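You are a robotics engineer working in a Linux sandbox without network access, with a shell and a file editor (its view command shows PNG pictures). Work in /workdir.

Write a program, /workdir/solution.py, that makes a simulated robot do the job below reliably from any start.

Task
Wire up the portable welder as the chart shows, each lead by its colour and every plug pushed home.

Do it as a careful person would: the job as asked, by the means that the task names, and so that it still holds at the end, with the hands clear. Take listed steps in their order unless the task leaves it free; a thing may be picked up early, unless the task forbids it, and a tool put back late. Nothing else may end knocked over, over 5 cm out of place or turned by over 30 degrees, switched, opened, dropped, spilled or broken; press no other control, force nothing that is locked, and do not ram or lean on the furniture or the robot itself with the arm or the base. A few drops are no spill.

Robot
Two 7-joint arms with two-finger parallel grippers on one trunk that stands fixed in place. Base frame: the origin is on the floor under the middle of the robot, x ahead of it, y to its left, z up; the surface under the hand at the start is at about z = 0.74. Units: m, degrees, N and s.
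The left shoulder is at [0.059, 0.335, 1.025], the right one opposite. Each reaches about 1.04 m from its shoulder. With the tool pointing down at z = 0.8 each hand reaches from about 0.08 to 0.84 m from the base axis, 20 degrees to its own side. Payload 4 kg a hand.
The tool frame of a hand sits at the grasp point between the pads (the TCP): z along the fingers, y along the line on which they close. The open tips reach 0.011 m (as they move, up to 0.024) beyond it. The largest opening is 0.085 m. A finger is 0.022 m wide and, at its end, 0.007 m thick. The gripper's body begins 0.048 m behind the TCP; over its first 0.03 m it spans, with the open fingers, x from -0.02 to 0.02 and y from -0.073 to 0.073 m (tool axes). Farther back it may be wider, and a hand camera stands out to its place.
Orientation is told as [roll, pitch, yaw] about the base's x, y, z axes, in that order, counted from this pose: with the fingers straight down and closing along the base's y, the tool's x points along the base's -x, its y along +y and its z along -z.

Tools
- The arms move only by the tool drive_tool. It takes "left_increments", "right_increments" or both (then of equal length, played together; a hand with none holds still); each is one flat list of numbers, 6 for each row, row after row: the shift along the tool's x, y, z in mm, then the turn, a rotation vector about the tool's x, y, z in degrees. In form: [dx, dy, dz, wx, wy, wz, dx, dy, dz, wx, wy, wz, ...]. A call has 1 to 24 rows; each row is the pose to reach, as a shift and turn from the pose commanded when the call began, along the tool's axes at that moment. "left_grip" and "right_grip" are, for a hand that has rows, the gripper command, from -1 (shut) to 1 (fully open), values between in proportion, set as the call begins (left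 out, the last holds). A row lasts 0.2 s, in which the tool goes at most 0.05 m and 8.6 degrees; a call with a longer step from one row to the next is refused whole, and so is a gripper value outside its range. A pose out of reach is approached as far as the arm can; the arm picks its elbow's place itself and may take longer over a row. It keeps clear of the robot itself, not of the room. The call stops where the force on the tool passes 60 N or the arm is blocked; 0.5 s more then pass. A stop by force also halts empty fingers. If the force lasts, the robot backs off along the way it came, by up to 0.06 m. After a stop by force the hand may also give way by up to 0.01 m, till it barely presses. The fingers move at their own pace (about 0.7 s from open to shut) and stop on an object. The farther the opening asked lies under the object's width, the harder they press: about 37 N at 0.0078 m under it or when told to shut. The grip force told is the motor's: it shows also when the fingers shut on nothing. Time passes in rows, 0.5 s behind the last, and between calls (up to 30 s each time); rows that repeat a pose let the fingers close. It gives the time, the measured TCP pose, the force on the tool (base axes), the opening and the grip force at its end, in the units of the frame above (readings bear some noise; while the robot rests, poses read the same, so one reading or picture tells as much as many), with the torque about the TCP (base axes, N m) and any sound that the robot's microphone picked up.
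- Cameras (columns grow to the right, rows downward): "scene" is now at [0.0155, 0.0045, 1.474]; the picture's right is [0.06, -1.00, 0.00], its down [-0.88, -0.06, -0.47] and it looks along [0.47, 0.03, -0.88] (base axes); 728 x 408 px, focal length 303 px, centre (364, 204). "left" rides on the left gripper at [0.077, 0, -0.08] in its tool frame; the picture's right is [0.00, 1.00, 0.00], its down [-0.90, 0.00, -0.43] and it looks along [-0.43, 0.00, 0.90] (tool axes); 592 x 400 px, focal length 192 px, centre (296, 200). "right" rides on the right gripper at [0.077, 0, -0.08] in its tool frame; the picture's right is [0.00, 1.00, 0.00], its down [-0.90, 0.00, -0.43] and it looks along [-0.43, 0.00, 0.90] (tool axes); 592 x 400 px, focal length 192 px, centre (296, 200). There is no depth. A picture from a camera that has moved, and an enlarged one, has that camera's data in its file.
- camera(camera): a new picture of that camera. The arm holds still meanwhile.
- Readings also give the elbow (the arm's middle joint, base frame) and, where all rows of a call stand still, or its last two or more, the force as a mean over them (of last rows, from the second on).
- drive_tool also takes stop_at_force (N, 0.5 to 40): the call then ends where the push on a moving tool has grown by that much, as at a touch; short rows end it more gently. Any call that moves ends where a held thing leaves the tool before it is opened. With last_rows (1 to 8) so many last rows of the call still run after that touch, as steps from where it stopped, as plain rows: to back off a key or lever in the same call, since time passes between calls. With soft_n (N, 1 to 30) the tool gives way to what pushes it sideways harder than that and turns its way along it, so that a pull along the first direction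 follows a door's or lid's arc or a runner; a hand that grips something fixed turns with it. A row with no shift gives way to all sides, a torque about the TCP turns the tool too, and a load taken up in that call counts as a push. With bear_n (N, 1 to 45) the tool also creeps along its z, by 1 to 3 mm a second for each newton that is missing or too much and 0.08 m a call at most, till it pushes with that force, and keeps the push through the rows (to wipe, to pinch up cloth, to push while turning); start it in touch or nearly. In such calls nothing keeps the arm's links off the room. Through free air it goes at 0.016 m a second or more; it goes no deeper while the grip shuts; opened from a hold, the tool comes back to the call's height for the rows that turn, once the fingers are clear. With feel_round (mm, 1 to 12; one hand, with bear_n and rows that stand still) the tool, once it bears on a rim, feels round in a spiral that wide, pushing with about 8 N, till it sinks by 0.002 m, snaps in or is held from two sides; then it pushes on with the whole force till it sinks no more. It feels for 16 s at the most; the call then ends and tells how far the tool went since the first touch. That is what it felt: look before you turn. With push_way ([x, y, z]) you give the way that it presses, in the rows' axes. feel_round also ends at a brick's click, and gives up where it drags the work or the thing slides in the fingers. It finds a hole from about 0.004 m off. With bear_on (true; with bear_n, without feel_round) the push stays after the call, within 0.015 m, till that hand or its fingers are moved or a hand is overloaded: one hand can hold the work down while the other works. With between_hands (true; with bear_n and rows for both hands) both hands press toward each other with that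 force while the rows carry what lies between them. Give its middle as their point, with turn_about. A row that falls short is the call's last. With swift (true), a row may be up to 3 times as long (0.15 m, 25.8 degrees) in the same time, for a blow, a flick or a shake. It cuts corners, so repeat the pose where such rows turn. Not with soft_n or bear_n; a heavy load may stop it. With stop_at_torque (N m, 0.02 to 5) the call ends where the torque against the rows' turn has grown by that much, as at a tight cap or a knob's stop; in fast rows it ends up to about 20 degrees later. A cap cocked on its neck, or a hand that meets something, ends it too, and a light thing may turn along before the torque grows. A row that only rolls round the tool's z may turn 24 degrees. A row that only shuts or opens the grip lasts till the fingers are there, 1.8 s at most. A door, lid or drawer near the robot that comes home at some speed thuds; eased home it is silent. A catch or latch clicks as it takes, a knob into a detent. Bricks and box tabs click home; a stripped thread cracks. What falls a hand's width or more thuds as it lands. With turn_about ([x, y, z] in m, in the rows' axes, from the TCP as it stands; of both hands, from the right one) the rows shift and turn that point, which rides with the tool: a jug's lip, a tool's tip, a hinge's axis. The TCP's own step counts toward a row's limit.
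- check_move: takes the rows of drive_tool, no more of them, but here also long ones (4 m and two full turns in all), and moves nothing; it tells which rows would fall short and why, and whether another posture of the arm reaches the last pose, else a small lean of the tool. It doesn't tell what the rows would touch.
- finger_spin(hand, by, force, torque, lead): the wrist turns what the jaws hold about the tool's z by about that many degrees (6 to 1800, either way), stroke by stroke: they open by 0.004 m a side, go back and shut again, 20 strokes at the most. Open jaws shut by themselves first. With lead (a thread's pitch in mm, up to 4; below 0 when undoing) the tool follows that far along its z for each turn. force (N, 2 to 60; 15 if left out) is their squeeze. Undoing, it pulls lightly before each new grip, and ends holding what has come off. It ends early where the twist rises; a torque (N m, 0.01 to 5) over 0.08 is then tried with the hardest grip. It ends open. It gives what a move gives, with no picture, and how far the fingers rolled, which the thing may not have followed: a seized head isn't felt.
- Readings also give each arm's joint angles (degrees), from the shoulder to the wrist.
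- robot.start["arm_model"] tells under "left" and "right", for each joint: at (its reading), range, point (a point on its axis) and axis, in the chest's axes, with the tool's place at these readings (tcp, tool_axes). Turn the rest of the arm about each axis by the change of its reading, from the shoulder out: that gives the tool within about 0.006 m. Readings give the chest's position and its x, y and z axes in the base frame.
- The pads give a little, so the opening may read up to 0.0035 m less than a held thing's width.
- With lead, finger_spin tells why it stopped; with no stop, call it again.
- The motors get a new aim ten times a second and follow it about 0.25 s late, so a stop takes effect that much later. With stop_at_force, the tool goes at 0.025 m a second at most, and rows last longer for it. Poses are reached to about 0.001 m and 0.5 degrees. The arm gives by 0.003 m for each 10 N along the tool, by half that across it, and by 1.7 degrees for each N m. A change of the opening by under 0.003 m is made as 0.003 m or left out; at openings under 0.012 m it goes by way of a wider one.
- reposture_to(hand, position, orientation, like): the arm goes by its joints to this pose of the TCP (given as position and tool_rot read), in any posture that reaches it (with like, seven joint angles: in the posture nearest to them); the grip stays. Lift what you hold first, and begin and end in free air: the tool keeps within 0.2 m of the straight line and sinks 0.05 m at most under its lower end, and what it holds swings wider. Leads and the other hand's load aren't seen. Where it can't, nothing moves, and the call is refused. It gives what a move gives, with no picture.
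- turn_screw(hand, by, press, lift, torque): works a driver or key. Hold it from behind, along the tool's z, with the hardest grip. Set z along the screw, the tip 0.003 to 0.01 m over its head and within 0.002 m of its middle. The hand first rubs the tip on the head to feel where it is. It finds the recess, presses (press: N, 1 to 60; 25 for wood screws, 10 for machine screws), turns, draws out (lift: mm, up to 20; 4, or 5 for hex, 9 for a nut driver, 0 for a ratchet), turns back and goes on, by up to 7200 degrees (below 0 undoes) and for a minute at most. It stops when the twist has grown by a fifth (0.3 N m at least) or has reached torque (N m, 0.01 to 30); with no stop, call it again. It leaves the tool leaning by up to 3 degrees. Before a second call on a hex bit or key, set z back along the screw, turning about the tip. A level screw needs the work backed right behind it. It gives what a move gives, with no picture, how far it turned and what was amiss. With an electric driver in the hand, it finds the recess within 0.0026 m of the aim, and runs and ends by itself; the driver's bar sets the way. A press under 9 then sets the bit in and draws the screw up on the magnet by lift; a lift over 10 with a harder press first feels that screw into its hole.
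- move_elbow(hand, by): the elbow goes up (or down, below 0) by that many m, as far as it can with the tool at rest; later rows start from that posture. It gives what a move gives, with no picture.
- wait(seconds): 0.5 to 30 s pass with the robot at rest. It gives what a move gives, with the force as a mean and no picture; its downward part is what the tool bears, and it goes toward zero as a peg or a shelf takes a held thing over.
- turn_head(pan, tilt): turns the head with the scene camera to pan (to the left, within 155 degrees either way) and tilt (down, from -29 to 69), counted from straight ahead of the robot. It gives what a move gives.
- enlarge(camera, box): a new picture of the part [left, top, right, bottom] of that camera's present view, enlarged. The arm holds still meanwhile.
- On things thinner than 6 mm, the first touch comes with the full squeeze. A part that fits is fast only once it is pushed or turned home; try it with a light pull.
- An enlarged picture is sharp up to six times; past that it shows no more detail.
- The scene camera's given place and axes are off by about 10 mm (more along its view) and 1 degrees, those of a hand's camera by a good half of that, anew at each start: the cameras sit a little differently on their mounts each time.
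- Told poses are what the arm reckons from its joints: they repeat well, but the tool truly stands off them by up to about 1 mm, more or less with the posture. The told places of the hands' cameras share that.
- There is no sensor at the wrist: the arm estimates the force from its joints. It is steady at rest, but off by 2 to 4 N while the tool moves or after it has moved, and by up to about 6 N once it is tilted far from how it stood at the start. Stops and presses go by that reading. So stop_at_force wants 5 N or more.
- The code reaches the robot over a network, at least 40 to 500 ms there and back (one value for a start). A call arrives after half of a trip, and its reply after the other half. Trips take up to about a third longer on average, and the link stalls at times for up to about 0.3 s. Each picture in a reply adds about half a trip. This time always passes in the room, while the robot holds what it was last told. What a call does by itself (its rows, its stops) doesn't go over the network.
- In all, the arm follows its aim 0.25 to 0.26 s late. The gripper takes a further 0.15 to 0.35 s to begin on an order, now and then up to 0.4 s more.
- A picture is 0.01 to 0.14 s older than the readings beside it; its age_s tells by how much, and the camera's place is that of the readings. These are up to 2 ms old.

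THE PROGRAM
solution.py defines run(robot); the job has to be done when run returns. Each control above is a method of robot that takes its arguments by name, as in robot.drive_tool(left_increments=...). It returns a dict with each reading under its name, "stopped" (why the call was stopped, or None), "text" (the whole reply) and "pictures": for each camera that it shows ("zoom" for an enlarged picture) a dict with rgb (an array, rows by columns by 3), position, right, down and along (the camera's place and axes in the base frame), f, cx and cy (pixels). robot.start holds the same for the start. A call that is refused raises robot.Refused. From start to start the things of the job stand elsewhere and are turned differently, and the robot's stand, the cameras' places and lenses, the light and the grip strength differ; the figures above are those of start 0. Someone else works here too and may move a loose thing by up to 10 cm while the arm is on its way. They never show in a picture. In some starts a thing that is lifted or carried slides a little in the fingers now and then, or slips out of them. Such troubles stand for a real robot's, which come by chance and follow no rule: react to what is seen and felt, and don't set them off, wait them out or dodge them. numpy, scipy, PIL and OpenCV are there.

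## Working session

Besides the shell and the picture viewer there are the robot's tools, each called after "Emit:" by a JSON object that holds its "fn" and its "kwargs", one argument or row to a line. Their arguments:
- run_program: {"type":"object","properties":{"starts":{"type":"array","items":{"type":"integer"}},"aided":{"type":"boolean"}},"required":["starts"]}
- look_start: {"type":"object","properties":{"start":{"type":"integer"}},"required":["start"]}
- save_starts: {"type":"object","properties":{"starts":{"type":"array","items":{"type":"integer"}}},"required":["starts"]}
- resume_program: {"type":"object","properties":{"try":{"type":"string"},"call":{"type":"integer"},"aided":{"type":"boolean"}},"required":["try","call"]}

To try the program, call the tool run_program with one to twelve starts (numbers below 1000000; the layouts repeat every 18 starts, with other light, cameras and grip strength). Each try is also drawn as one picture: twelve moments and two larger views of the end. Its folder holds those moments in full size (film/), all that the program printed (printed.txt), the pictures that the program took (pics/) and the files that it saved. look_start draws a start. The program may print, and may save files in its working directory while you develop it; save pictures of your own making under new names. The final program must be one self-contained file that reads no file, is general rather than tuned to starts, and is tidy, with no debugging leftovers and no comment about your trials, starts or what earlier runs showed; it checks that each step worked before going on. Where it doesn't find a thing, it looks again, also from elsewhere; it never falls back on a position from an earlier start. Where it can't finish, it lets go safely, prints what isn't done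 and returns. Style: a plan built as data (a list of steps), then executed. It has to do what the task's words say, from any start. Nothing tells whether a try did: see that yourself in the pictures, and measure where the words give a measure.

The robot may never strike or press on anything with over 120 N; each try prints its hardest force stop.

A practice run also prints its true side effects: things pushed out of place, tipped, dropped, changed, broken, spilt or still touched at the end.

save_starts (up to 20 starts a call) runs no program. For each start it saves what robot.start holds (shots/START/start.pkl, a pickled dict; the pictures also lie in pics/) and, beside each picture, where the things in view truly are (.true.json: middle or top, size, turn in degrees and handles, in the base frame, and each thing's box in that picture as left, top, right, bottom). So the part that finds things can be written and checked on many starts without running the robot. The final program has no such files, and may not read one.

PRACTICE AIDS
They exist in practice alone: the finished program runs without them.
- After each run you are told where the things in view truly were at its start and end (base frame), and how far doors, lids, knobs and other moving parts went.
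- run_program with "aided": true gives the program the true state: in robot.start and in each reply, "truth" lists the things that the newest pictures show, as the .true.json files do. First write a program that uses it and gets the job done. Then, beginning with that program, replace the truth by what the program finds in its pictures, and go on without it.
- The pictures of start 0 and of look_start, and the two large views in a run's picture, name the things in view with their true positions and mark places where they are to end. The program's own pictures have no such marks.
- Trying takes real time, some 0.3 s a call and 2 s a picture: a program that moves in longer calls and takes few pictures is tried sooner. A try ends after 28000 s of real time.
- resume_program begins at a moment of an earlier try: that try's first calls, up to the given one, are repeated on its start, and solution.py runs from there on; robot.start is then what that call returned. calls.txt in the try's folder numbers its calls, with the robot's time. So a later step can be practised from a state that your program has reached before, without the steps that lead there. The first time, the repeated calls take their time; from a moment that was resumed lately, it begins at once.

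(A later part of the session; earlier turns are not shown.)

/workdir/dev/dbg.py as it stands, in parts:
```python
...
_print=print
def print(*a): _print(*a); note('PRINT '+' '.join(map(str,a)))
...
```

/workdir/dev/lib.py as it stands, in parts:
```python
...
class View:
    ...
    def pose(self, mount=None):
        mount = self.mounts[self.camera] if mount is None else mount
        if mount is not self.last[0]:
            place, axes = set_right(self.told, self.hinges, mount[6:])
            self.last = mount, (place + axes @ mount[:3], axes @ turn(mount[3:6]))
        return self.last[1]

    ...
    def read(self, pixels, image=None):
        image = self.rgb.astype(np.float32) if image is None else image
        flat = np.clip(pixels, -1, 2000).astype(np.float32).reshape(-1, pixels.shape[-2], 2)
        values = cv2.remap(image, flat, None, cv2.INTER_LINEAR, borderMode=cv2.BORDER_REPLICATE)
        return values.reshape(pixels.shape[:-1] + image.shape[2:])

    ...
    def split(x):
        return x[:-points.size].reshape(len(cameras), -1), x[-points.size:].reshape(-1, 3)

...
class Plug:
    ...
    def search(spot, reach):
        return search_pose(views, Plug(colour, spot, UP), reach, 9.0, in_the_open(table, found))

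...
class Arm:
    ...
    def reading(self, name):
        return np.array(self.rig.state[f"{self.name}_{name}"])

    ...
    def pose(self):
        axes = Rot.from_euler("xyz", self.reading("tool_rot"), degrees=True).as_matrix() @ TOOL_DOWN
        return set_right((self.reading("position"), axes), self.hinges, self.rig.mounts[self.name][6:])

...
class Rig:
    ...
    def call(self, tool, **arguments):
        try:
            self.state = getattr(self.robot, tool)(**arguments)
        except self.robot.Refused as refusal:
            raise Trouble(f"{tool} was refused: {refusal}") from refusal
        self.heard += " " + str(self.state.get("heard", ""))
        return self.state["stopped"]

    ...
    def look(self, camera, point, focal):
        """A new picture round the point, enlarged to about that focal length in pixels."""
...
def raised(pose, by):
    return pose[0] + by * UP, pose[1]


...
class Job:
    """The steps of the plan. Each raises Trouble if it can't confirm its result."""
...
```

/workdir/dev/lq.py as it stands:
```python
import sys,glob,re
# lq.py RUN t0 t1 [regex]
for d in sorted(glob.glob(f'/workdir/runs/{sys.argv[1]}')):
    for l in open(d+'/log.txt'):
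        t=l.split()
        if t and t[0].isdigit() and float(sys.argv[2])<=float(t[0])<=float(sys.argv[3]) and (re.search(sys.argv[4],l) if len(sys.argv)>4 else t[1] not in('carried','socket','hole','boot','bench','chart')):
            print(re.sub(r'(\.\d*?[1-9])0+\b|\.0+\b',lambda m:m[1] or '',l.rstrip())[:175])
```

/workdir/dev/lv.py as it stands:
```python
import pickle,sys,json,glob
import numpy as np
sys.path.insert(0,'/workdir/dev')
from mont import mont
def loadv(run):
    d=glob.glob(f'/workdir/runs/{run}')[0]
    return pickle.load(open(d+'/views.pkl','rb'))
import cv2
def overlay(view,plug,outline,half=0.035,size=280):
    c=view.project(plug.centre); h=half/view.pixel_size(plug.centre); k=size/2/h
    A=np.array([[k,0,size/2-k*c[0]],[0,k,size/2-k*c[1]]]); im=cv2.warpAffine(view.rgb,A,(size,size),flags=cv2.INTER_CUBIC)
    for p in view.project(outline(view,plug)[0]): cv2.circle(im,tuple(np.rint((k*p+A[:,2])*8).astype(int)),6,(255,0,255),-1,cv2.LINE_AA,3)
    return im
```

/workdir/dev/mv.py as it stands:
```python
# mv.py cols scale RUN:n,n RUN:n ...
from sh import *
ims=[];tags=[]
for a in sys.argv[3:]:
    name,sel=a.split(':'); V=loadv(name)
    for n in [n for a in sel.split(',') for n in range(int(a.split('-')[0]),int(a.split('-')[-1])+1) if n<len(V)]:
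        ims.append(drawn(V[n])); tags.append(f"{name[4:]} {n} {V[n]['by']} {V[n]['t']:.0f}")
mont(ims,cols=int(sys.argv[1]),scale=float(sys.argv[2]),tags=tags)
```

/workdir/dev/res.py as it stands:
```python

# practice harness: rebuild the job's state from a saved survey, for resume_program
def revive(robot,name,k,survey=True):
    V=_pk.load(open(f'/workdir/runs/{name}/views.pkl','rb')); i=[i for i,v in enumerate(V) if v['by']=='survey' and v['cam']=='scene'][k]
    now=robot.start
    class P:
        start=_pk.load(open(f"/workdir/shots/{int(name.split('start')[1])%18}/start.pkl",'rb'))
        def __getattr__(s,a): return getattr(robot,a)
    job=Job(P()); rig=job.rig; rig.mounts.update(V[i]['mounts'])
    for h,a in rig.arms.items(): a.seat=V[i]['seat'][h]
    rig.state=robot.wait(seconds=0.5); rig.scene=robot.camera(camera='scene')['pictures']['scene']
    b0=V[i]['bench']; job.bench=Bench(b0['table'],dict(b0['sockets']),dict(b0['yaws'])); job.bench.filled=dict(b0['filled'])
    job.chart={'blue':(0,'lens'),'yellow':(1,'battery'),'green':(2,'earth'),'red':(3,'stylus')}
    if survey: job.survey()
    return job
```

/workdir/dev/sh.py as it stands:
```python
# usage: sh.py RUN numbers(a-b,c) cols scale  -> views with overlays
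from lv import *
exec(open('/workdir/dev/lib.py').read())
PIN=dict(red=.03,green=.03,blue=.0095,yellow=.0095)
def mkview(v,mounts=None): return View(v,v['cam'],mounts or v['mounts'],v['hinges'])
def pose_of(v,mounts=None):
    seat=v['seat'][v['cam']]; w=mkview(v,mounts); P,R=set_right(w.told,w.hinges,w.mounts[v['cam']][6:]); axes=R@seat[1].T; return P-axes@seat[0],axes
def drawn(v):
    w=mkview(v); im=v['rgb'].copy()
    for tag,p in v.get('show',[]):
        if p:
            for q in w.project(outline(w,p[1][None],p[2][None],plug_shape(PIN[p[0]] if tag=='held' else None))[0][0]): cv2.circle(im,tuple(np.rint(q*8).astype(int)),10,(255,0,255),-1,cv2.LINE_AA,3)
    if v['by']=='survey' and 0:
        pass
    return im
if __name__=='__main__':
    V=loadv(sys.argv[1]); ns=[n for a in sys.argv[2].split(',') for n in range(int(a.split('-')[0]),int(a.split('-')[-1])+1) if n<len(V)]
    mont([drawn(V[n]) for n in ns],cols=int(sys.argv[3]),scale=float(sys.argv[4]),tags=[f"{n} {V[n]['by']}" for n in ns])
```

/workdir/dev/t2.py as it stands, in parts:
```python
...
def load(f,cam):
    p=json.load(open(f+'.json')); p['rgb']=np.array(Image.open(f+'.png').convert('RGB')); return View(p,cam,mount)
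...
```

```bash
cd /workdir/dev; awk '$1>262 && $1<290' ../runs/042_start26/calls.log | cut -c1-220; echo; awk '$1>372 && $1<420' ../runs/042_start30/calls.log | cut -c1-220;
```

```text
262.6 carry drive r n6 cmd=[12.0 -5.9 2.1] got=[12.6 -6.1 1.0] F=[-1.1, -4.4, -1.2] T=[0.45, 0.06, 0.56] w=14.1 p=[0.497 0.066 0.879] q=[69 37 15.3 114 -76 -24.4 35]  
266.2 find_socket drive r n8 cmd=[63 -37 -16.0] got=[63 -37 -15.7] F=[-1.1, -3.4, 0.5] T=[0.15, 0.5, 0.53] w=14.1 p=[0.560 0.029 0.863] q=[64 60 12.1 122 -43 -72 -8.7]  
269.1 line_up drive r n5 cmd=[1.0 -0.2 -16.2] got=[1.0 0.0 -15.6] F=[-2.2, -4.5, 0.0] T=[0.34, 0.36, 0.74] w=14.1 p=[0.561 0.029 0.848] q=[64 62 11.7 121 -43 -72 -9.7]  
273.4 press drive r n2 cmd=[0.0 0.0 0.0] got=[-1.4 0.7 -14.0] F=[0.8, -3.6, 2.4] T=[0.07, 0.72, 0.8] w=14.1 p=[0.560 0.029 0.834] q=[64 66 11.8 120 -44 -76 -11.9] snap stopped in row 2 (right hand): it sank and bears aga
275.2 press_shoulder drive r n2 cmd=[0.0 0.0 0.0] got=[0.0 0.0 0.0] F=[0.4, -4.0, 2.1] T=[0.08, 0.74, 0.78] w=24.0 p=[0.560 0.029 0.834] q=[64 66 11.8 120 -44 -76 -11.9]  
277.0 press_shoulder drive r n5 cmd=[3.4 -0.1 25.9] got=[3.8 -0.1 25.7] F=[-1.0, -2.3, -2.0] T=[0.18, 0.19, 0.26] w=24.0 p=[0.564 0.029 0.860] q=[64 62 12.4 121 -44 -74 -10.1]  
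278.9 press_shoulder drive r n2 cmd=[0.0 0.0 0.0] got=[0.0 0.3 0.3] F=[-1.1, -2.3, -1.9] T=[0.24, 0.15, 0.3] w=6.7 p=[0.564 0.030 0.860] q=[64 62 12.4 121 -44 -74 -10.1]  
281.7 press drive r n10 cmd=[0.0 0.0 0.0] got=[2.4 0.8 -6.0] F=[-2.3, -5.8, 34.7] T=[0.13, 0.29, 0.81] w=8.0 p=[0.566 0.030 0.854] q=[64 64 12.9 121 -41 -77 -13.0]  
283.7 press drive r n6 cmd=[0.0 0.0 0.0] got=[-1.6 -0.7 0.9] F=[2.6, -1.4, 1.3] T=[0.32, 0.26, 0.49] w=8.0 p=[0.564 0.030 0.855] q=[63 62 12.7 122 -41 -74 -11.3]  
285.5 press_shoulder drive r n2 cmd=[0.0 0.0 0.0] got=[-1.6 -1.2 -1.3] F=[0.4, -4.8, 1.7] T=[0.21, 0.64, 0.81] w=23.7 p=[0.563 0.029 0.853] q=[64 62 12.7 122 -41 -74 -10.9]  
287.3 push_in drive r n5 cmd=[-38 -9.3 7.7] got=[-38 -8.8 7.6] F=[1.1, -1.1, -1.2] T=[0.31, 0.37, 0.32] w=23.7 p=[0.525 0.020 0.861] q=[67 61 11.0 127 -44 -77 -12.7]  

373.2 find_socket drive r n9 cmd=[69 23.5 -16.5] got=[69 24.1 -15.8] F=[0.4, 4.8, 3.0] T=[0.25, 0.57, -0.82] w=14.1 p=[0.484 0.091 0.863] q=[80 70 8.1 78 72 82 -146]  
375.9 line_up drive r n5 cmd=[0.1 -0.7 -14.8] got=[0.1 -1.1 -15.5] F=[0.4, 5.5, 4.3] T=[0.37, 0.79, -0.79] w=14.1 p=[0.484 0.090 0.848] q=[80 72 8.2 77 72 82 -147]  
393.6 press drive r n2 cmd=[0.0 0.0 0.0] got=[2.3 1.0 -9.8] F=[2.9, -3.4, 12.1] T=[0.11, 0.55, -0.65] w=14.1 p=[0.486 0.091 0.838] q=[80 74 9.5 73 70 84 -145]  
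396.4 press drive r n10 cmd=[0.0 0.0 0.0] got=[0.3 -0.5 -3.7] F=[0.8, -0.5, 25.4] T=[-0.04, 0.46, -0.88] w=14.1 p=[0.487 0.090 0.834] q=[79 74 8.7 73 69 83 -146] snap 
398.3 press drive r n6 cmd=[0.0 0.0 0.0] got=[1.2 -1.8 1.4] F=[4.4, 2.5, 7.0] T=[0.08, 0.41, -0.77] w=14.1 p=[0.488 0.088 0.836] q=[78 70 7.8 76 70 80 -147]  
400.3 press_shoulder drive r n2 cmd=[0.0 0.0 0.0] got=[-0.0 0.1 0.0] F=[1.4, 3.7, 3.0] T=[0.31, 0.68, -0.79] w=24.3 p=[0.488 0.088 0.836] q=[78 71 7.9 76 69 80 -147]  
402.1 press_shoulder drive r n5 cmd=[-0.9 0.5 26.1] got=[-4.6 1.9 23.5] F=[1.0, 4.4, 4.0] T=[0.4, 0.72, -0.72] w=24.3 p=[0.483 0.090 0.859] q=[79 67 7.6 78 69 79 -145]  
403.6 press_shoulder drive r n2 cmd=[0.0 0.0 0.0] got=[-0.3 0.2 -0.2] F=[0.4, 4.4, 4.3] T=[0.43, 0.78, -0.66] w=0.0 p=[0.483 0.090 0.859] q=[79 67 7.5 78 69 79 -145]  
404.9 press drive r n10 cmd=[0.0 0.0 0.0] got=[-0.0 0.9 -1.7] F=[0.5, 4.9, 5.4] T=[0.16, 0.82, -0.83] w=0.0 p=[0.483 0.091 0.857] q=[79 68 8.1 78 69 80 -146]  stopped in row 3 (right hand): the held thing left the tool; 
406.9 press drive r n6 cmd=[0.0 0.0 0.0] got=[-0.3 0.1 -0.0] F=[1.4, 4.9, 6.2] T=[0.15, 0.77, -0.78] w=0.0 p=[0.483 0.091 0.857] q=[79 68 8.0 78 69 80 -146]  
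408.4 press_shoulder drive r n2 cmd=[0.0 0.0 0.0] got=[1.1 -0.2 0.0] F=[1.2, 5.5, 2.5] T=[-0.03, 0.42, -0.84] w=24.0 p=[0.484 0.091 0.857] q=[79 68 8.1 78 69 80 -146]  
410.2 push_in drive r n5 cmd=[-35 16.5 9.0] got=[-35 16.8 8.6] F=[1.3, 4.0, 3.8] T=[0.35, 0.47, -0.82] w=24.0 p=[0.449 0.108 0.866] q=[82 68 7.1 76 67 83 -144]  
413.4 withdraw drive r n11 cmd=[-17.7 8.3 204] got=[-16.7 8.3 205] F=[2.5, 3.5, 1.9] T=[-0.33, 0.41, -0.49] w=24.0 p=[0.432 0.116 1.1] q=[66 37 -7.2 61 42 88 -102]  
418.8 park repos r n1 cmd=[0.0 0.0 0.0] got=[-72 -617 9.7] F=[2.9, 1.5, -0.6] T=[-0.19, 0.38, 0.08] w=24.0 p=[0.360 -0.501 1.1] q=[-36 8.9 1.1 91 -7.8 86 -52]  
```

```bash
cd /workdir/dev; python3 mv.py 4 0.66 042_start26:90-96,104,105,114,115,116
```

```text
(no output)
```

View /workdir/v/a.png

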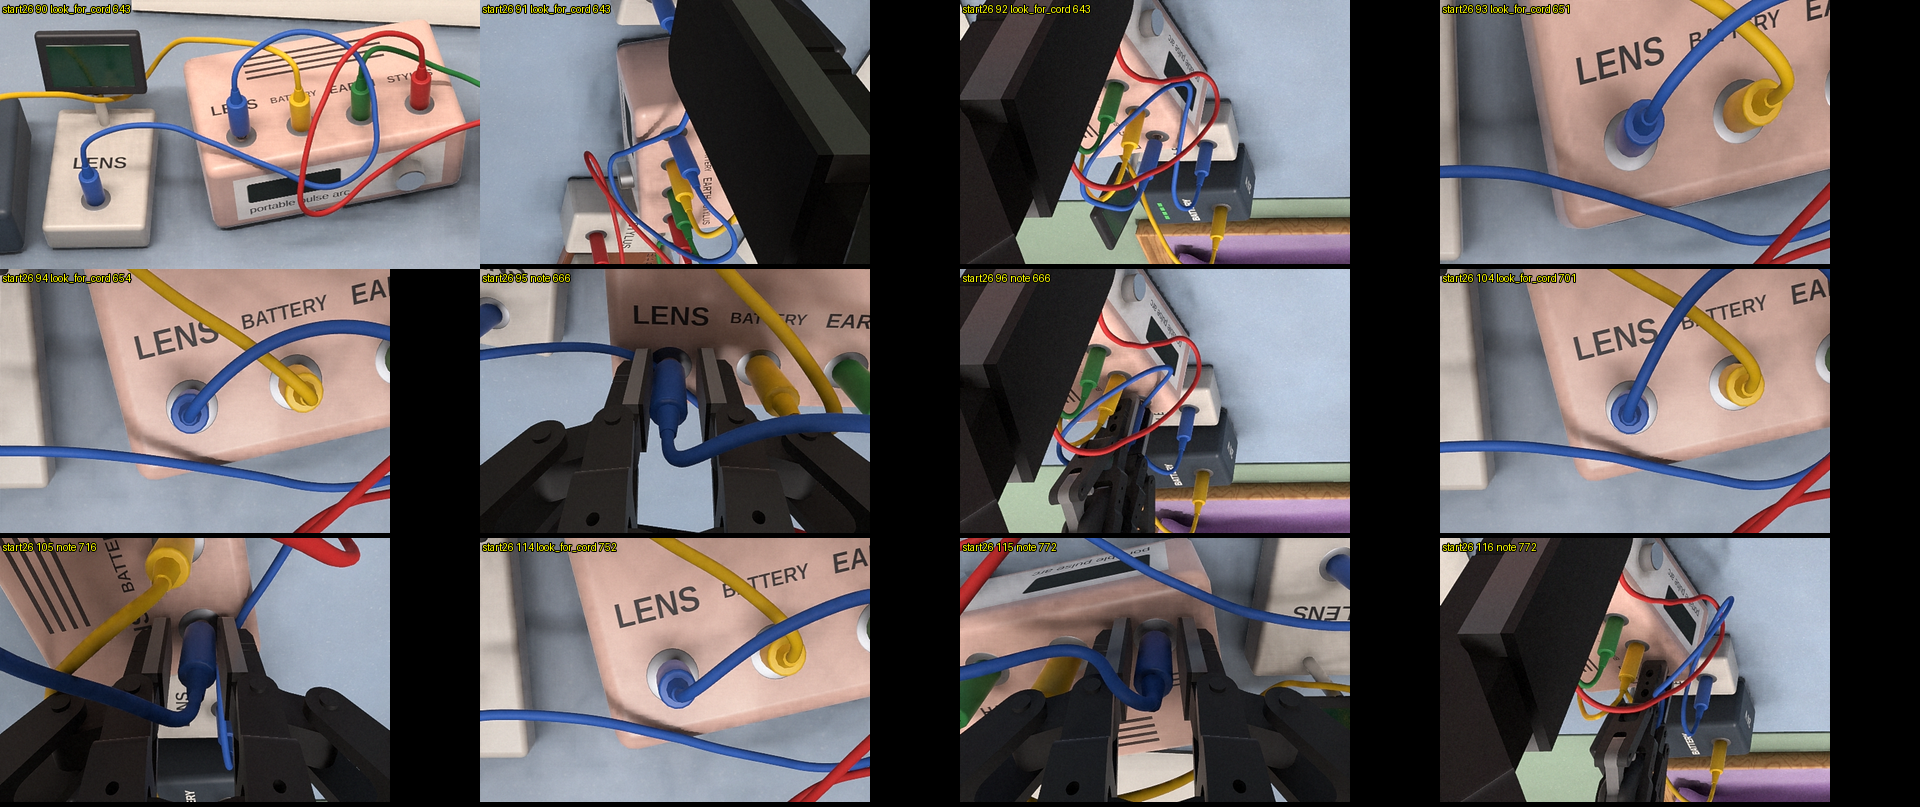

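```bash
cd /workdir/dev; cat > t45.py <<'E'
import sys,glob,re,pickle
import numpy as np
rows=[]
for d in sorted(glob.glob('/workdir/runs/0[234]*')):
    if int(d[14:17])<27: continue
    try: L=open(d+'/calls.log').read().splitlines()
    except: continue
    for i,l in enumerate(L[:-1]):
        t=l.split()
        if t[1]=='line_up' and L[i+1].split()[1]=='press':
            n=L[i+1]; got=np.array(re.search(r'got=\[(.*?)\]',n)[1].split(),float)
            F=eval(re.search(r'F=(\[.*?\])',n)[1]); F0=eval(re.search(r'F=(\[.*?\])',l)[1])
            rows.append((float(n.split()[0])-float(t[0]),d[14:],t[0],t[3],'snap' in n,got,F0,F))
short=[r for r in rows if r[5][2]>-22]
print(len(short),np.histogram([r[0] for r in short],[0,4,4.5,5,6,8,12,20]))
for r in sorted(short,key=lambda r:-r[0])[:30]: print('%.1f'%r[0],*r[1:])
import numpy as np
print(np.percentile([r[6][2] for r in short if r[0]<6],[5,25,50,75,95]))
lg=[r for r in rows if r[5][2]<=-22]
print(len(lg),np.histogram([r[0] for r in lg],[0,4,4.5,5,6,8,12,20]))
E
python3 t45.py | cut -c1-170
```

```text
121 (array([ 7, 46, 28, 12,  1, 18,  9]), array([ 0. ,  4. ,  4.5,  5. ,  6. ,  8. , 12. , 20. ]))
17.8 042_start26 404.4 r False [  4.    3.8 -10.1] [0.0, -3.2, 1.1] [-10.9, -7.2, 9.3]
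17.8 031_start11 460.1 l False [ 2.3  1.7 -5. ] [-9.6, 0.8, 2.1] [-11.2, -5.4, 7.3]
17.7 029_start2 531.8 r False [ 1.2 -2.1 81. ] [4.4, 2.8, -21.3] [3.5, 3.5, -6.6]
17.7 042_start30 375.9 r False [ 2.3  1.  -9.8] [0.4, 5.5, 4.3] [2.9, -3.4, 12.1]
17.6 027_start12 428.2 r False [-1.8 -2.3 -9.2] [-4.9, -1.9, -2.8] [-5.8, 0.2, 4.5]
17.5 031_start7 345.0 r False [-0.1  0.2 -6.6] [1.6, -5.8, 2.4] [-0.4, -9.0, 8.5]
17.3 028_start6 492.2 r False [-2.8  0.4 -8.2] [1.3, -0.4, 5.0] [1.9, 2.2, 8.6]
17.3 031_start4 289.6 r False [-8.6  3.1 -8. ] [2.4, -1.3, -4.6] [6.8, -3.0, 1.3]
16.2 042_start31 335.9 r True [ -0.8  -1.4 -14.3] [0.2, 0.7, -3.6] [0.2, 1.6, -3.7]
11.8 042_start32 245.3 r True [ -1.   -1.  -15.3] [-1.2, 3.0, 2.9] [-1.0, 1.9, 3.6]
11.7 028_start2 633.9 r True [ -1.2  -1.  -14. ] [1.1, -0.9, 0.9] [0.9, -0.4, 2.5]
11.7 031_start4 224.5 r False [ -1.7   1.1 -11.4] [4.0, -1.6, -4.9] [3.9, -1.8, -3.2]
11.7 028_start14 693.2 l True [ -1.9   1.  -13.5] [-2.8, 1.1, -1.4] [-1.2, 1.4, -1.5]
11.5 041_start35 388.9 r True [  0.5   0.4 -17.9] [2.4, -2.3, -1.5] [2.2, 0.6, -2.5]
11.3 042_start34 371.5 r True [ -1.7   1.  -15.7] [3.7, -2.3, -0.6] [4.5, -5.7, 0.2]
11.0 042_start34 305.1 r True [  0.2   0.6 -15.5] [5.8, -3.5, 1.1] [2.7, -4.7, 0.3]
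10.8 041_start27 171.3 r True [ -1.5   0.1 -12.3] [-1.6, -3.0, -2.1] [-1.5, -0.9, -2.0]
10.7 027_start9 119.5 r True [ -1.   -0.3 -16.1] [-1.1, -0.8, -3.2] [0.1, -0.7, -2.5]
10.5 042_start23 294.8 r True [ -2.4  -2.2 -14.3] [-4.5, 0.3, 0.3] [-4.3, 1.8, 1.8]
10.3 042_start28 110.7 r True [ -1.1  -0.  -14.5] [1.8, 2.4, -0.8] [3.0, 1.2, 0.2]
10.2 041_start25 493.8 r True [ -0.4   0.1 -15.9] [-1.7, 1.8, 1.5] [-1.9, 1.2, 3.6]
10.0 042_start21 225.3 r True [ -3.5  -3.3 -13.9] [0.6, 0.1, 1.3] [-0.9, 2.2, 2.4]
9.9 042_start30 182.1 r True [ -1.   -1.1 -13.7] [1.7, 6.4, 3.7] [3.6, 5.1, 5.2]
9.7 042_start33 192.7 r True [ -4.   -5.  -13.1] [-0.4, 1.4, 3.7] [1.0, 0.5, 4.0]
9.1 042_start18 297.1 r True [ -0.8  -0.9 -15.1] [2.1, 0.4, -2.9] [0.8, -1.3, -2.0]
8.6 042_start33 127.3 r True [ -1.1  -0.6 -14.9] [1.8, 3.0, 1.9] [3.3, 4.7, 1.3]
8.4 028_start2 201.8 r True [ -1.1  -1.8 -14.3] [4.0, 0.2, -2.0] [2.7, 1.3, -2.0]
6.5 041_start25 554.9 r True [ -1.7  -0.7 -13.8] [-1.1, 2.0, 1.6] [-0.8, 3.0, 1.9]
5.9 027_start2 630.8 r True [ -0.7  -1.3 -14.4] [4.5, 1.5, 0.2] [4.0, 1.9, 3.3]
5.9 028_start17 232.1 r True [  0.3  -1.2 -17. ] [4.1, -3.7, 0.8] [5.6, -4.2, 2.4]
[-3.52 -1.5   0.5   2.2   3.14]
128 (array([ 0,  9, 64, 50,  4,  1,  0]), array([ 0. ,  4. ,  4.5,  5. ,  6. ,  8. , 12. , 20. ]))
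```

```bash
cd /workdir/dev; cat > x8.py <<'E'
def _job(robot):
    class P:
        start=_pk.load(open(f"/workdir/shots/8/start.pkl",'rb'))
        def __getattr__(s,a): return getattr(robot,a)
    job=Job(P()); rig=job.rig
    rig.state=robot.wait(seconds=0.5)
    arm=min(job.arms,key=lambda a:a.pose[0][2])
    return job,rig,arm
def _run(robot):
    job,rig,arm=_job(robot)
    p0=arm.pose; F0=arm.reading('ft_force')
    for k in range(1,19):
        arm.rig.call('drive_tool',**arm.rows(p0,[raised(p0,-0.001)]*3))
        _print(k,np.round(1000*(arm.pose[0]-p0[0]),1),np.round(Rot.from_matrix(arm.pose[1]@p0[1].T).as_rotvec(degrees=True),1),(arm.reading('ft_force')-F0).round(1),rig.state.get('heard',''))
E
cat lib.py dbg.py res.py x8.py > ../solution.py
```

```text
(no output)
```

Emit:
{"fn": "resume_program", "kwargs": {
  "try": "042_start26",
  "call": 194
}}

```text
start 26: the program ran to its end; ended at 431 s after 19 calls; force stops 0; side effects: pw blue lead b is still touched; picture: runs/044_start26/film.png
truly, at the start (base frame, m): yellow lead middle [0.334, 0.228, 0.743]; yellow plug middle [0.363, 0.107, 0.747], turned 21.0 degrees; yellow plug middle [0.4, 0.123, 0.747], turned 20.0 degrees; blue lead middle [0.436, -0.24, 0.743]; blue plug middle [0.445, -0.116, 0.747], turned 173.0 degrees; blue plug middle [0.484, -0.125, 0.747], turned -150.0 degrees; red lead middle [0.477, 0.246, 0.743]; red plug middle [0.46, 0.113, 0.747], turned -169.0 degrees; red plug middle [0.5, 0.113, 0.747], turned -12.0 degrees; green lead middle [0.347, -0.18, 0.743]; green plug middle [0.359, -0.046, 0.747], turned -28.0 degrees; green plug middle [0.398, -0.056, 0.747], turned -23.0 degrees; stylus stand middle [0.58, -0.14, 0.797], turned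 -90.0 degrees; earth block middle [0.593, -0.253, 0.76], turned -95.0 degrees; battery pack middle [0.574, 0.271, 0.765], turned -86.0 degrees; lens stand middle [0.581, 0.18, 0.795], turned -90.0 degrees
truly, at the end (base frame, m): yellow lead middle [0.605, 0.154, 0.831]; yellow plug middle [0.544, 0.269, 0.804], turned -77.0 degrees; yellow plug middle [0.578, 0.034, 0.826], turned 8.0 degrees; blue lead middle [0.567, -0.056, 0.823]; blue plug middle [0.415, -0.089, 0.75], turned -126.0 degrees; blue plug middle [0.57, 0.075, 0.831], turned -157.0 degrees; red lead middle [0.477, 0.246, 0.743]; red plug middle [0.46, 0.113, 0.747], turned -5.0 degrees; red plug middle [0.5, 0.113, 0.747], turned -12.0 degrees; green lead middle [0.603, -0.148, 0.831]; green plug middle [0.563, -0.251, 0.784], turned -160.0 degrees; green plug middle [0.588, -0.007, 0.816], turned -162.0 degrees; portable welder middle [0.605, 0.018, 0.776], turned -77.0 degrees; lens stand middle [0.581, 0.18, 0.795], turned -90.0 degrees; battery pack middle [0.574, 0.271, 0.765], turned -86.0 degrees; stylus stand middle [0.58, -0.14, 0.797], turned -90.0 degrees
1 [-0.2  0.2 -1.2] [-0. -0.  0.] [0.3 0.9 0.3] 
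2 [-0.3  0.  -2.3] [ 0.  -0.   0.1] [-0.3  0.3  0.3] 
3 [-0.2  0.1 -3.3] [-0. -0.  0.] [0.  0.4 0.3] 
4 [-0.5  1.3 -3.6] [0.1 0.  0.2] [-0.1  0.4 -0.4] 
5 [-0.5  1.3 -4.4] [ 0.1 -0.   0.1] [-0.7  2.1  1.6] 
6 [-0.5  1.2 -4.6] [ 0.2 -0.1  0.2] [-0.4  3.1  2.4] 
7 [-0.6  1.2 -5.6] [ 0.2 -0.1  0.1] [-0.2  3.3  3.7] 
8 [-0.7  1.4 -6.2] [ 0.3 -0.2  0.2] [-1.4  3.1  5.1] 
9 [-0.6  1.4 -6.7] [ 0.3 -0.2  0.2] [-4.   2.7  7.2] 
10 [-0.7  1.4 -6.7] [ 0.3 -0.3  0.1] [-2.6  3.   7.4] 
11 [-0.6  1.1 -6.8] [ 0.4 -0.3  0.2] [-4.6  2.3  9.3] 
12 [-0.5  1.3 -8. ] [ 0.4 -0.3  0.2] [-5.   2.1  9.2] 
13 [-0.5  1.3 -8.3] [ 0.4 -0.4  0.2] [-5.2  1.4 10.3] 
14 [-0.7  1.3 -8.5] [ 0.5 -0.4  0.2] [-5.4  1.4 11.5] 
15 [-0.7  1.3 -8.6] [ 0.5 -0.4  0.2] [-5.6  1.4 11.9] 
16 [-0.7  1.4 -8.8] [ 0.5 -0.5  0.2] [-6.   0.6 13.1] 
17 [-0.6  1.4 -9.3] [ 0.6 -0.6  0.1] [-6.7  0.2 14.6] 
18 [-0.4  1.5 -9.6] [ 0.7 -0.7  0.2] [-6.8 -0.5 16.2]
```

```bash
cd /workdir/dev; cat > x8.py <<'E'
def _job(robot):
    class P:
        start=_pk.load(open(f"/workdir/shots/8/start.pkl",'rb'))
        def __getattr__(s,a): return getattr(robot,a)
    job=Job(P()); rig=job.rig
    rig.state=robot.wait(seconds=0.5)
    arm=min(job.arms,key=lambda a:a.pose[0][2])
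    return job,rig,arm
def _run(robot):
    job,rig,arm=_job(robot)
    p0=arm.pose; F0=arm.reading('ft_force')
    def show(k): _print(k,np.round(1000*(arm.pose[0]-p0[0]),1),np.round(Rot.from_matrix(arm.pose[1]@p0[1].T).as_rotvec(degrees=True),1),(arm.reading('ft_force')-F0).round(1),rig.state.get('heard',''))
    rig.look('right',p0[0]+p0[1]@[-0.02,0,0.02],900); rig.look('left',p0[0]+p0[1]@[-0.02,0,0.02],1150); rig.look('scene',p0[0]+p0[1]@[-0.02,0,0.02],1800)
    for k in range(1,15):
        arm.rig.call('drive_tool',**arm.rows(p0,[raised(p0,-0.003)]*3))
        show(k)
        if k in(4,8): rig.look('right',p0[0]+p0[1]@[-0.02,0,0.02],900); rig.look('left',p0[0]+p0[1]@[-0.02,0,0.02],1150); rig.look('scene',p0[0]+p0[1]@[-0.02,0,0.02],1800)
        if arm.reading('ft_force')[2]>40: break
E
cat lib.py dbg.py res.py x8.py > ../solution.py
```

```text
(no output)
```

Emit:
{"fn": "resume_program", "kwargs": {
  "try": "042_start26",
  "call": 194
}}

```text
start 26: the program ran to its end; ended at 430 s after 24 calls; force stops 0; side effects: pw welder is still touched; pw blue lead b is still touched; picture: runs/045_start26/film.png
truly, at the start (base frame, m): yellow lead middle [0.334, 0.228, 0.743]; yellow plug middle [0.363, 0.107, 0.747], turned 21.0 degrees; yellow plug middle [0.4, 0.123, 0.747], turned 20.0 degrees; blue lead middle [0.436, -0.24, 0.743]; blue plug middle [0.445, -0.116, 0.747], turned 173.0 degrees; blue plug middle [0.484, -0.125, 0.747], turned -150.0 degrees; red lead middle [0.477, 0.246, 0.743]; red plug middle [0.46, 0.113, 0.747], turned -169.0 degrees; red plug middle [0.5, 0.113, 0.747], turned -12.0 degrees; green lead middle [0.347, -0.18, 0.743]; green plug middle [0.359, -0.046, 0.747], turned -28.0 degrees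; green plug middle [0.398, -0.056, 0.747], turned -23.0 degrees; stylus stand middle [0.58, -0.14, 0.797], turned -90.0 degrees; earth block middle [0.593, -0.253, 0.76], turned -95.0 degrees; battery pack middle [0.574, 0.271, 0.765], turned -86.0 degrees; lens stand middle [0.581, 0.18, 0.795], turned -90.0 degrees
truly, at the end (base frame, m): yellow lead middle [0.605, 0.154, 0.829]; yellow plug middle [0.544, 0.269, 0.804], turned -77.0 degrees; yellow plug middle [0.578, 0.034, 0.826], turned 8.0 degrees; blue lead middle [0.566, -0.056, 0.824]; blue plug middle [0.415, -0.089, 0.75], turned -126.0 degrees; blue plug middle [0.57, 0.075, 0.826], turned -157.0 degrees; red lead middle [0.477, 0.246, 0.743]; red plug middle [0.46, 0.113, 0.747], turned -5.0 degrees; red plug middle [0.5, 0.113, 0.747], turned -12.0 degrees; green lead middle [0.603, -0.148, 0.831]; green plug middle [0.563, -0.251, 0.784], turned -160.0 degrees; green plug middle [0.588, -0.007, 0.816], turned -162.0 degrees; portable welder middle [0.605, 0.018, 0.776], turned -78.0 degrees; lens stand middle [0.581, 0.18, 0.795], turned -90.0 degrees; battery pack middle [0.574, 0.271, 0.765], turned -86.0 degrees; stylus stand middle [0.58, -0.14, 0.797], turned -90.0 degrees
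1 [-0.3  0.1 -3.2] [ 0.  -0.   0.1] [-1.3 -1.2  1.9] 
2 [-0.8  1.4 -4.8] [ 0.2 -0.   0.2] [-0.2  2.   3.5] 
3 [-0.7  1.3 -6.5] [ 0.2 -0.1  0.2] [-2.5  2.   6.2] 
4 [-0.8  1.2 -7. ] [ 0.4 -0.3  0.2] [-3.8  1.3  9.2] 
5 [-0.7  1.2 -8.7] [ 0.5 -0.4  0.2] [-3.7  0.9 11.5] 
6 [-0.6  1.5 -9.5] [ 0.6 -0.7  0.1] [-5.   0.  13.9] 
7 [  0.    1.6 -14.2] [ 0.6 -0.4  0.2] [-3.3 -0.5 11.9] snap
8 [  0.    1.5 -14.3] [ 0.8 -0.6  0.1] [-4.3 -1.3 16.4] 
9 [ -0.1   1.5 -14.4] [ 0.9 -0.9  0.1] [-4.7 -1.2 19.5] 
10 [  0.    1.6 -14.8] [ 1.1 -1.2  0.1] [-5.5 -2.3 24.2] 
11 [  0.8   1.7 -16.8] [ 1.2 -1.4  0.1] [-4.6 -2.2 25.2] 
12 [  1.4   2.1 -18.2] [ 1.3 -1.5  0.1] [-4.9 -2.6 26.9] 
13 [  1.5   2.1 -19.7] [ 1.4 -1.7  0. ] [-3.8 -4.1 27.9] 
14 [  2.1   2.4 -23.2] [ 1.3 -1.7  0.2] [-2.2 -1.3 28.6]
```

```bash
cd /workdir/dev; python3 lq.py 042_start32 0 2000 | grep -v -E " (held|grip|seated|press n=(2|34|3)[ .])" | cut -c1-170 | head -70
```

```text
76 order order=['yellow', 'green', 'red', 'blue']
76 plugs yellow p0=[0.298 0.052 0.747 0.358 -0.934 0.007 0.182] p1=[0.336 0.067 0.747 0.361 -0.933 0.012 0.142]
96 route arm=right socket=('welder', 1) style=[78 0 0.03 0] s=0 at=[0.298 0.052 0.747] gcost=0.465 cost=3.1 tried=1
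99 close #17 moved=[-0.346 0.332 -0.209] way=[0.363 -0.932 0.002] shares=[1 1 0.939 0.98] ahead=1 reverse=0.467
103 touch short=[0.128 0.422 -0.108] F=[0.1 -0.1 2] stopped=False
147 plugs yellow p0=[0.334 0.061 0.748 -0.991 0.128 -0.026 0.145]
156 route arm=right socket=('battery', 0) style=[70 -8 0.03 0] s=0 at=[0.334 0.061 0.748] gcost=2.5 cost=4.2 tried=1
159 close #26 moved=[0.303 0.125 -0.322] way=[-0.99 0.136 -0.028] shares=[1 0.959 0.898 0.714] ahead=1 reverse=0.467
163 touch short=[1.7 1.1 3.2] F=[0.2 -0.6 2.6] stopped=True
166 PRINT yellow lead: the fingers met something on their way down
172 plugs yellow p0=[0.334 0.061 0.747 -0.989 0.138 -0.042 0.145]
185 route arm=right socket=None style=[70 0 0.03 0] s=0.042 at=[0.375 0.055 0.75] gcost=2.1 cost=3.6 tried=1
188 pinch #30 goal=[0.333 0.064 0.769]
192 touch short=[-0.176 0.785 -0.158] F=[-1.2 -0.1 2.7] stopped=False
202 fetched width=2.4 F=[-0.1 -0.1 1.6]
215 plugs yellow p0=[0.308 0.087 0.747 -0.667 0.744 -0.019 0.166]
224 route arm=right socket=('battery', 0) style=[78 0 0.03 0] s=0 at=[0.308 0.087 0.747] gcost=0 cost=2.1 tried=1
226 close #34 moved=[-0.001 0.568 0.032] way=[-0.667 0.745 -0.009] shares=[1 0.959 0.959 1] ahead=1 reverse=0.467
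230 touch short=[0.481 0.562 -0.065] F=[0.5 -0.2 2.7] stopped=True
279 plugs green p0=[0.295 -0.148 0.747 -0.211 0.977 -0.02 0.177] p1=[0.334 -0.14 0.747 -0.215 0.977 -0.008 0.138]
289 route arm=left socket=('welder', 2) style=[78 0 0.03 0] s=0 at=[0.334 -0.14 0.747] gcost=0.477 cost=2.5 tried=1
291 close #43 moved=[-0.114 0.299 0.385] way=[-0.217 0.976 0.005] shares=[1 0.939 0.714 1] ahead=0.957 reverse=0.437
295 touch short=[0.886 -0.178 -0.124] F=[1 0.1 2.4] stopped=True
339 plugs green p0=[0.324 -0.136 0.747 -0.996 0.079 -0.05 0.148]
346 route arm=left socket=('earth', 0) style=[70 0 0.03 0] s=0 at=[0.324 -0.136 0.747] gcost=0.32 cost=2.8 tried=1
349 close #52 moved=[-0.188 -0.069 0.402] way=[-0.997 0.069 -0.041] shares=[1 0.918 0.898 0.959] ahead=0.972 reverse=0.447
353 touch short=[-0.14 -0.663 -0.142] F=[0 1.6 3.4] stopped=False
395 plugs red p0=[0.347 -0.032 0.747 0.545 -0.838 0.002 0.138] p1=[0.38 -0.01 0.747 0.552 -0.834 0.001 0.104]
406 route arm=left socket=('welder', 3) style=[78 0 0.022 0] s=0 at=[0.38 -0.01 0.747] gcost=0.48 cost=2.7 tried=1
408 close #61 moved=[-0.214 0.329 -0.157] way=[0.557 -0.831 -0.008] shares=[1 0.98 0.98 0.98] ahead=1 reverse=0.467
412 touch short=[-0.903 -0.503 -0.307] F=[-0.2 -0.7 3.3] stopped=True
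459 plugs red p0=[0.344 -0.055 0.747 -0.506 -0.863 0.001 0.139]
467 route arm=left socket=('stylus', 0) style=[70 0 0.03 0] s=0 at=[0.344 -0.055 0.747] gcost=0.32 cost=2.5 tried=1
469 close #70 moved=[0.091 -0.292 0.182] way=[-0.505 -0.863 0.006] shares=[1 0.98 1 0.898] ahead=1 reverse=0.467
473 touch short=[-0.648 -0.298 -0.12] F=[-0.9 2.2 4.9] stopped=False
515 plugs blue p0=[0.406 -0.144 0.747 -0.052 0.999 -0.002 0.066] p1=[0.446 -0.141 0.747 -0.056 0.998 -0.009 0.026]
527 route arm=left socket=None style=[60 0 0.038 -40] s=0 at=[0.446 -0.141 0.747] gcost=2.6 cost=3.9 tried=1
530 pinch #79 goal=[0.361 -0.132 0.768]
534 touch short=[0.934 0.109 -1.4] F=[-1.5 0.6 1] stopped=False
541 fetched width=14 F=[-0.8 -1.9 2.7]
555 plugs blue p0=[0.405 -0.136 0.747 0.39 0.921 -0 0.067] p1=[0.359 -0.118 0.747 -0.088 0.996 -0.001 0.113]
565 route arm=left socket=('welder', 0) style=[78 0 0.03 0] s=0 at=[0.405 -0.136 0.747] gcost=0.157 cost=2 tried=1
567 close #83 moved=[0.052 0.277 0.393] way=[0.387 0.922 0.023] shares=[1 1 0.98 0.939] ahead=1 reverse=0.467
571 touch short=[-0.279 -0.316 -0.216] F=[-1.1 -0.8 1.5] stopped=False
614 out socket=('welder', 3)
614 plugs blue p0=[0.368 -0.102 0.752 -0.89 -0.075 -0.451 0.104]
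622 route arm=right socket=('lens', 0) style=[78 0 0.03 0] s=0 at=[0.368 -0.102 0.752] gcost=0 cost=2.7 tried=1
625 close #92 moved=[0.451 0.228 -0.322] way=[-0.882 -0.077 -0.465] shares=[1 1 1 1] ahead=1 reverse=0.467
629 touch short=[-0.047 0.114 -0.426] F=[-1.5 -0.8 1.3] stopped=False
676 plugs red p0=[0.514 -0.136 0.826 0.033 -0.009 -0.999 0.014]
685 route arm=left socket=None style=[70 0 0.03 0] s=0.042 at=[0.516 -0.137 0.867] gcost=2.4 cost=4.9 tried=1
687 pinch #101 goal=[0.402 -0.161 0.768]
691 touch short=[0.521 -0.078 -0.114] F=[-0.5 1.2 -1.4] stopped=False
701 fetched width=2.4 F=[1.6 -0.4 -3.5]
717 moved welder by=[-75 -12.3 0] yaw=-26.4
717 plugs red p0=[0.41 -0.143 0.826 0.021 0.022 -1 0.015]
726 route arm=left socket=None style=[70 140 0.03 0] s=0 at=[0.41 -0.143 0.826] gcost=1.5 cost=5 tried=1
730 pinch #105 goal=[0.339 -0.237 0.769]
734 touch short=[0.295 0.189 0.333] F=[-0.9 2.9 0.9] stopped=False
742 fetched width=13.6 F=[-1.3 -0.3 0.1]
755 moved welder by=[-98 -72 0] yaw=35
755 moved lens by=[-12.3 -1.2 0] yaw=-27
755 moved stylus by=[-6.8 2.1 0] yaw=9
755 plugs red p0=[0.35 -0.221 0.829 0.004 -0.011 -1 0.018]
769 route arm=right socket=None style=[70 0 0.03 0] s=0 at=[0.35 -0.221 0.829] gcost=0.886 cost=3.8 tried=1
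772 pinch #109 goal=[0.356 -0.353 0.769]
776 touch short=[-0.231 -0.13 -0.35] F=[0.1 -0.8 0.1] stopped=False
782 fetched width=0 F=[0.3 0.1 0.3]
798 moved welder by=[2.3 -45 0] yaw=4
798 moved battery by=[-1.6 -4.7 0] yaw=3
```

View /workdir/runs/042_start32/film.png

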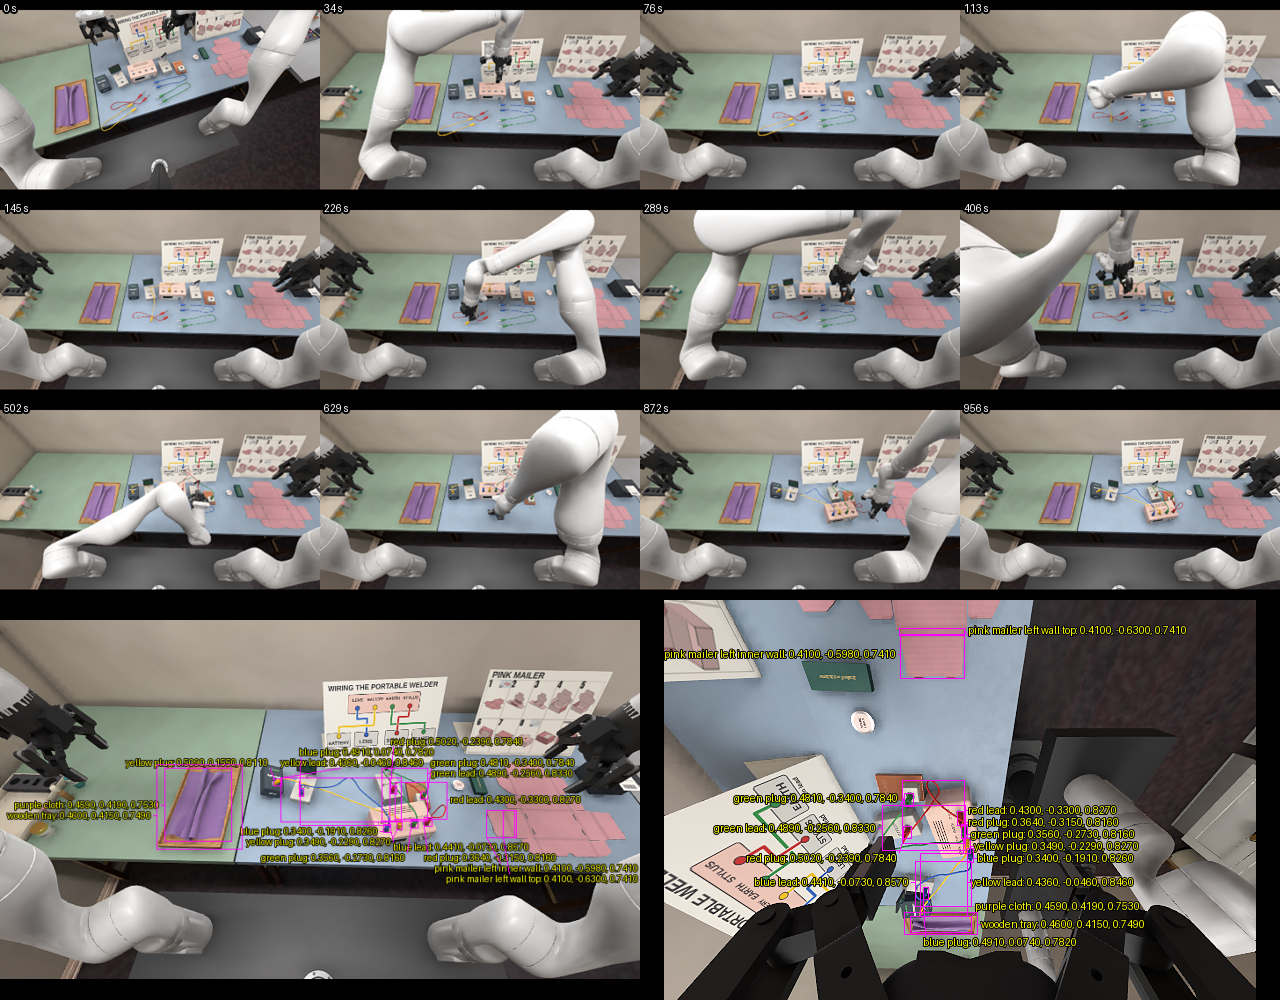

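```bash
cd /workdir/dev; cat off.py; python3 - <<'E'
from sh import *
V=loadv('042_start32')
print([(i,v['by'],v['cam'],round(v['t'])) for i,v in enumerate(V) if 560<v['t']<700])
E
python3 mv.py 3 0.9 042_start32:89-91,98-100
```

```text
# offline helpers: bench + arms from a saved survey
import sys,time
from sh import *
class FakeArm:
    def __init__(s,st,name):
        s.name,s.side=name,SIDE[name]; s.chain=Chain(st['arm_model'][name],np.array(st['chest position'])); s.shoulder=s.chain.points[1]
def survey_of(name,k,refind=False):
    V=loadv(name); S=[i for i,v in enumerate(V) if v['by']=='survey' and v['cam']=='scene']; i=S[int(k)]
    views=[mkview(v) for v in V[i:i+3]]; b0=V[i]['bench']; b=Bench(b0['table'],dict(b0['sockets']),dict(b0['yaws'])); b.filled=dict(b0['filled'])
    if refind:
        for d in BLOCKS:
            t=time.time(); old=b.middle(d),b.yaws[d]
            if find_again(views,b,d) or time.time()-t>0.8: print('   ',name,k,d,'moved',(1000*(b.middle(d)-old[0])).round(1),np.degrees(b.yaws[d]-old[1]).round(1),f'{time.time()-t:.1f}s')
    for colour in HUE:
        seated=[b.seated(s,colour) for s,o in b.filled.items() if o==colour]
        loose=find_plugs(views,colour,b.table,seated)[:2-len(seated)] if len(seated)<2 else []
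        b.loose+=loose; b.cords[colour]=[trace_cord(views,p,b.table) for p in seated+loose]
    st=pickle.load(open(f"../shots/{int(name.split('start')[1])%18}/start.pkl",'rb'))
    return views,b,[FakeArm(st,h) for h in HANDS],len(S)
[(83, 'look_closely', 'left', 567), (84, 'look_in_hand', 'left', 575), (85, 'look_in_hand', 'left', 583), (86, 'find_socket', 'left', 583), (87, 'find_socket', 'left', 586), (88, 'look_in_hand', 'left', 586), (89, 'survey', 'scene', 614), (90, 'survey', 'left', 614), (91, 'survey', 'right', 614), (92, 'look_closely', 'right', 625), (93, 'look_in_hand', 'right', 632), (94, 'look_in_hand', 'right', 638), (95, 'find_socket', 'right', 638), (96, 'find_socket', 'right', 641), (97, 'look_in_hand', 'right', 641), (98, 'survey', 'scene', 676), (99, 'survey', 'left', 676), (100, 'survey', 'right', 676), (101, 'fetch', 'left', 687)]
```

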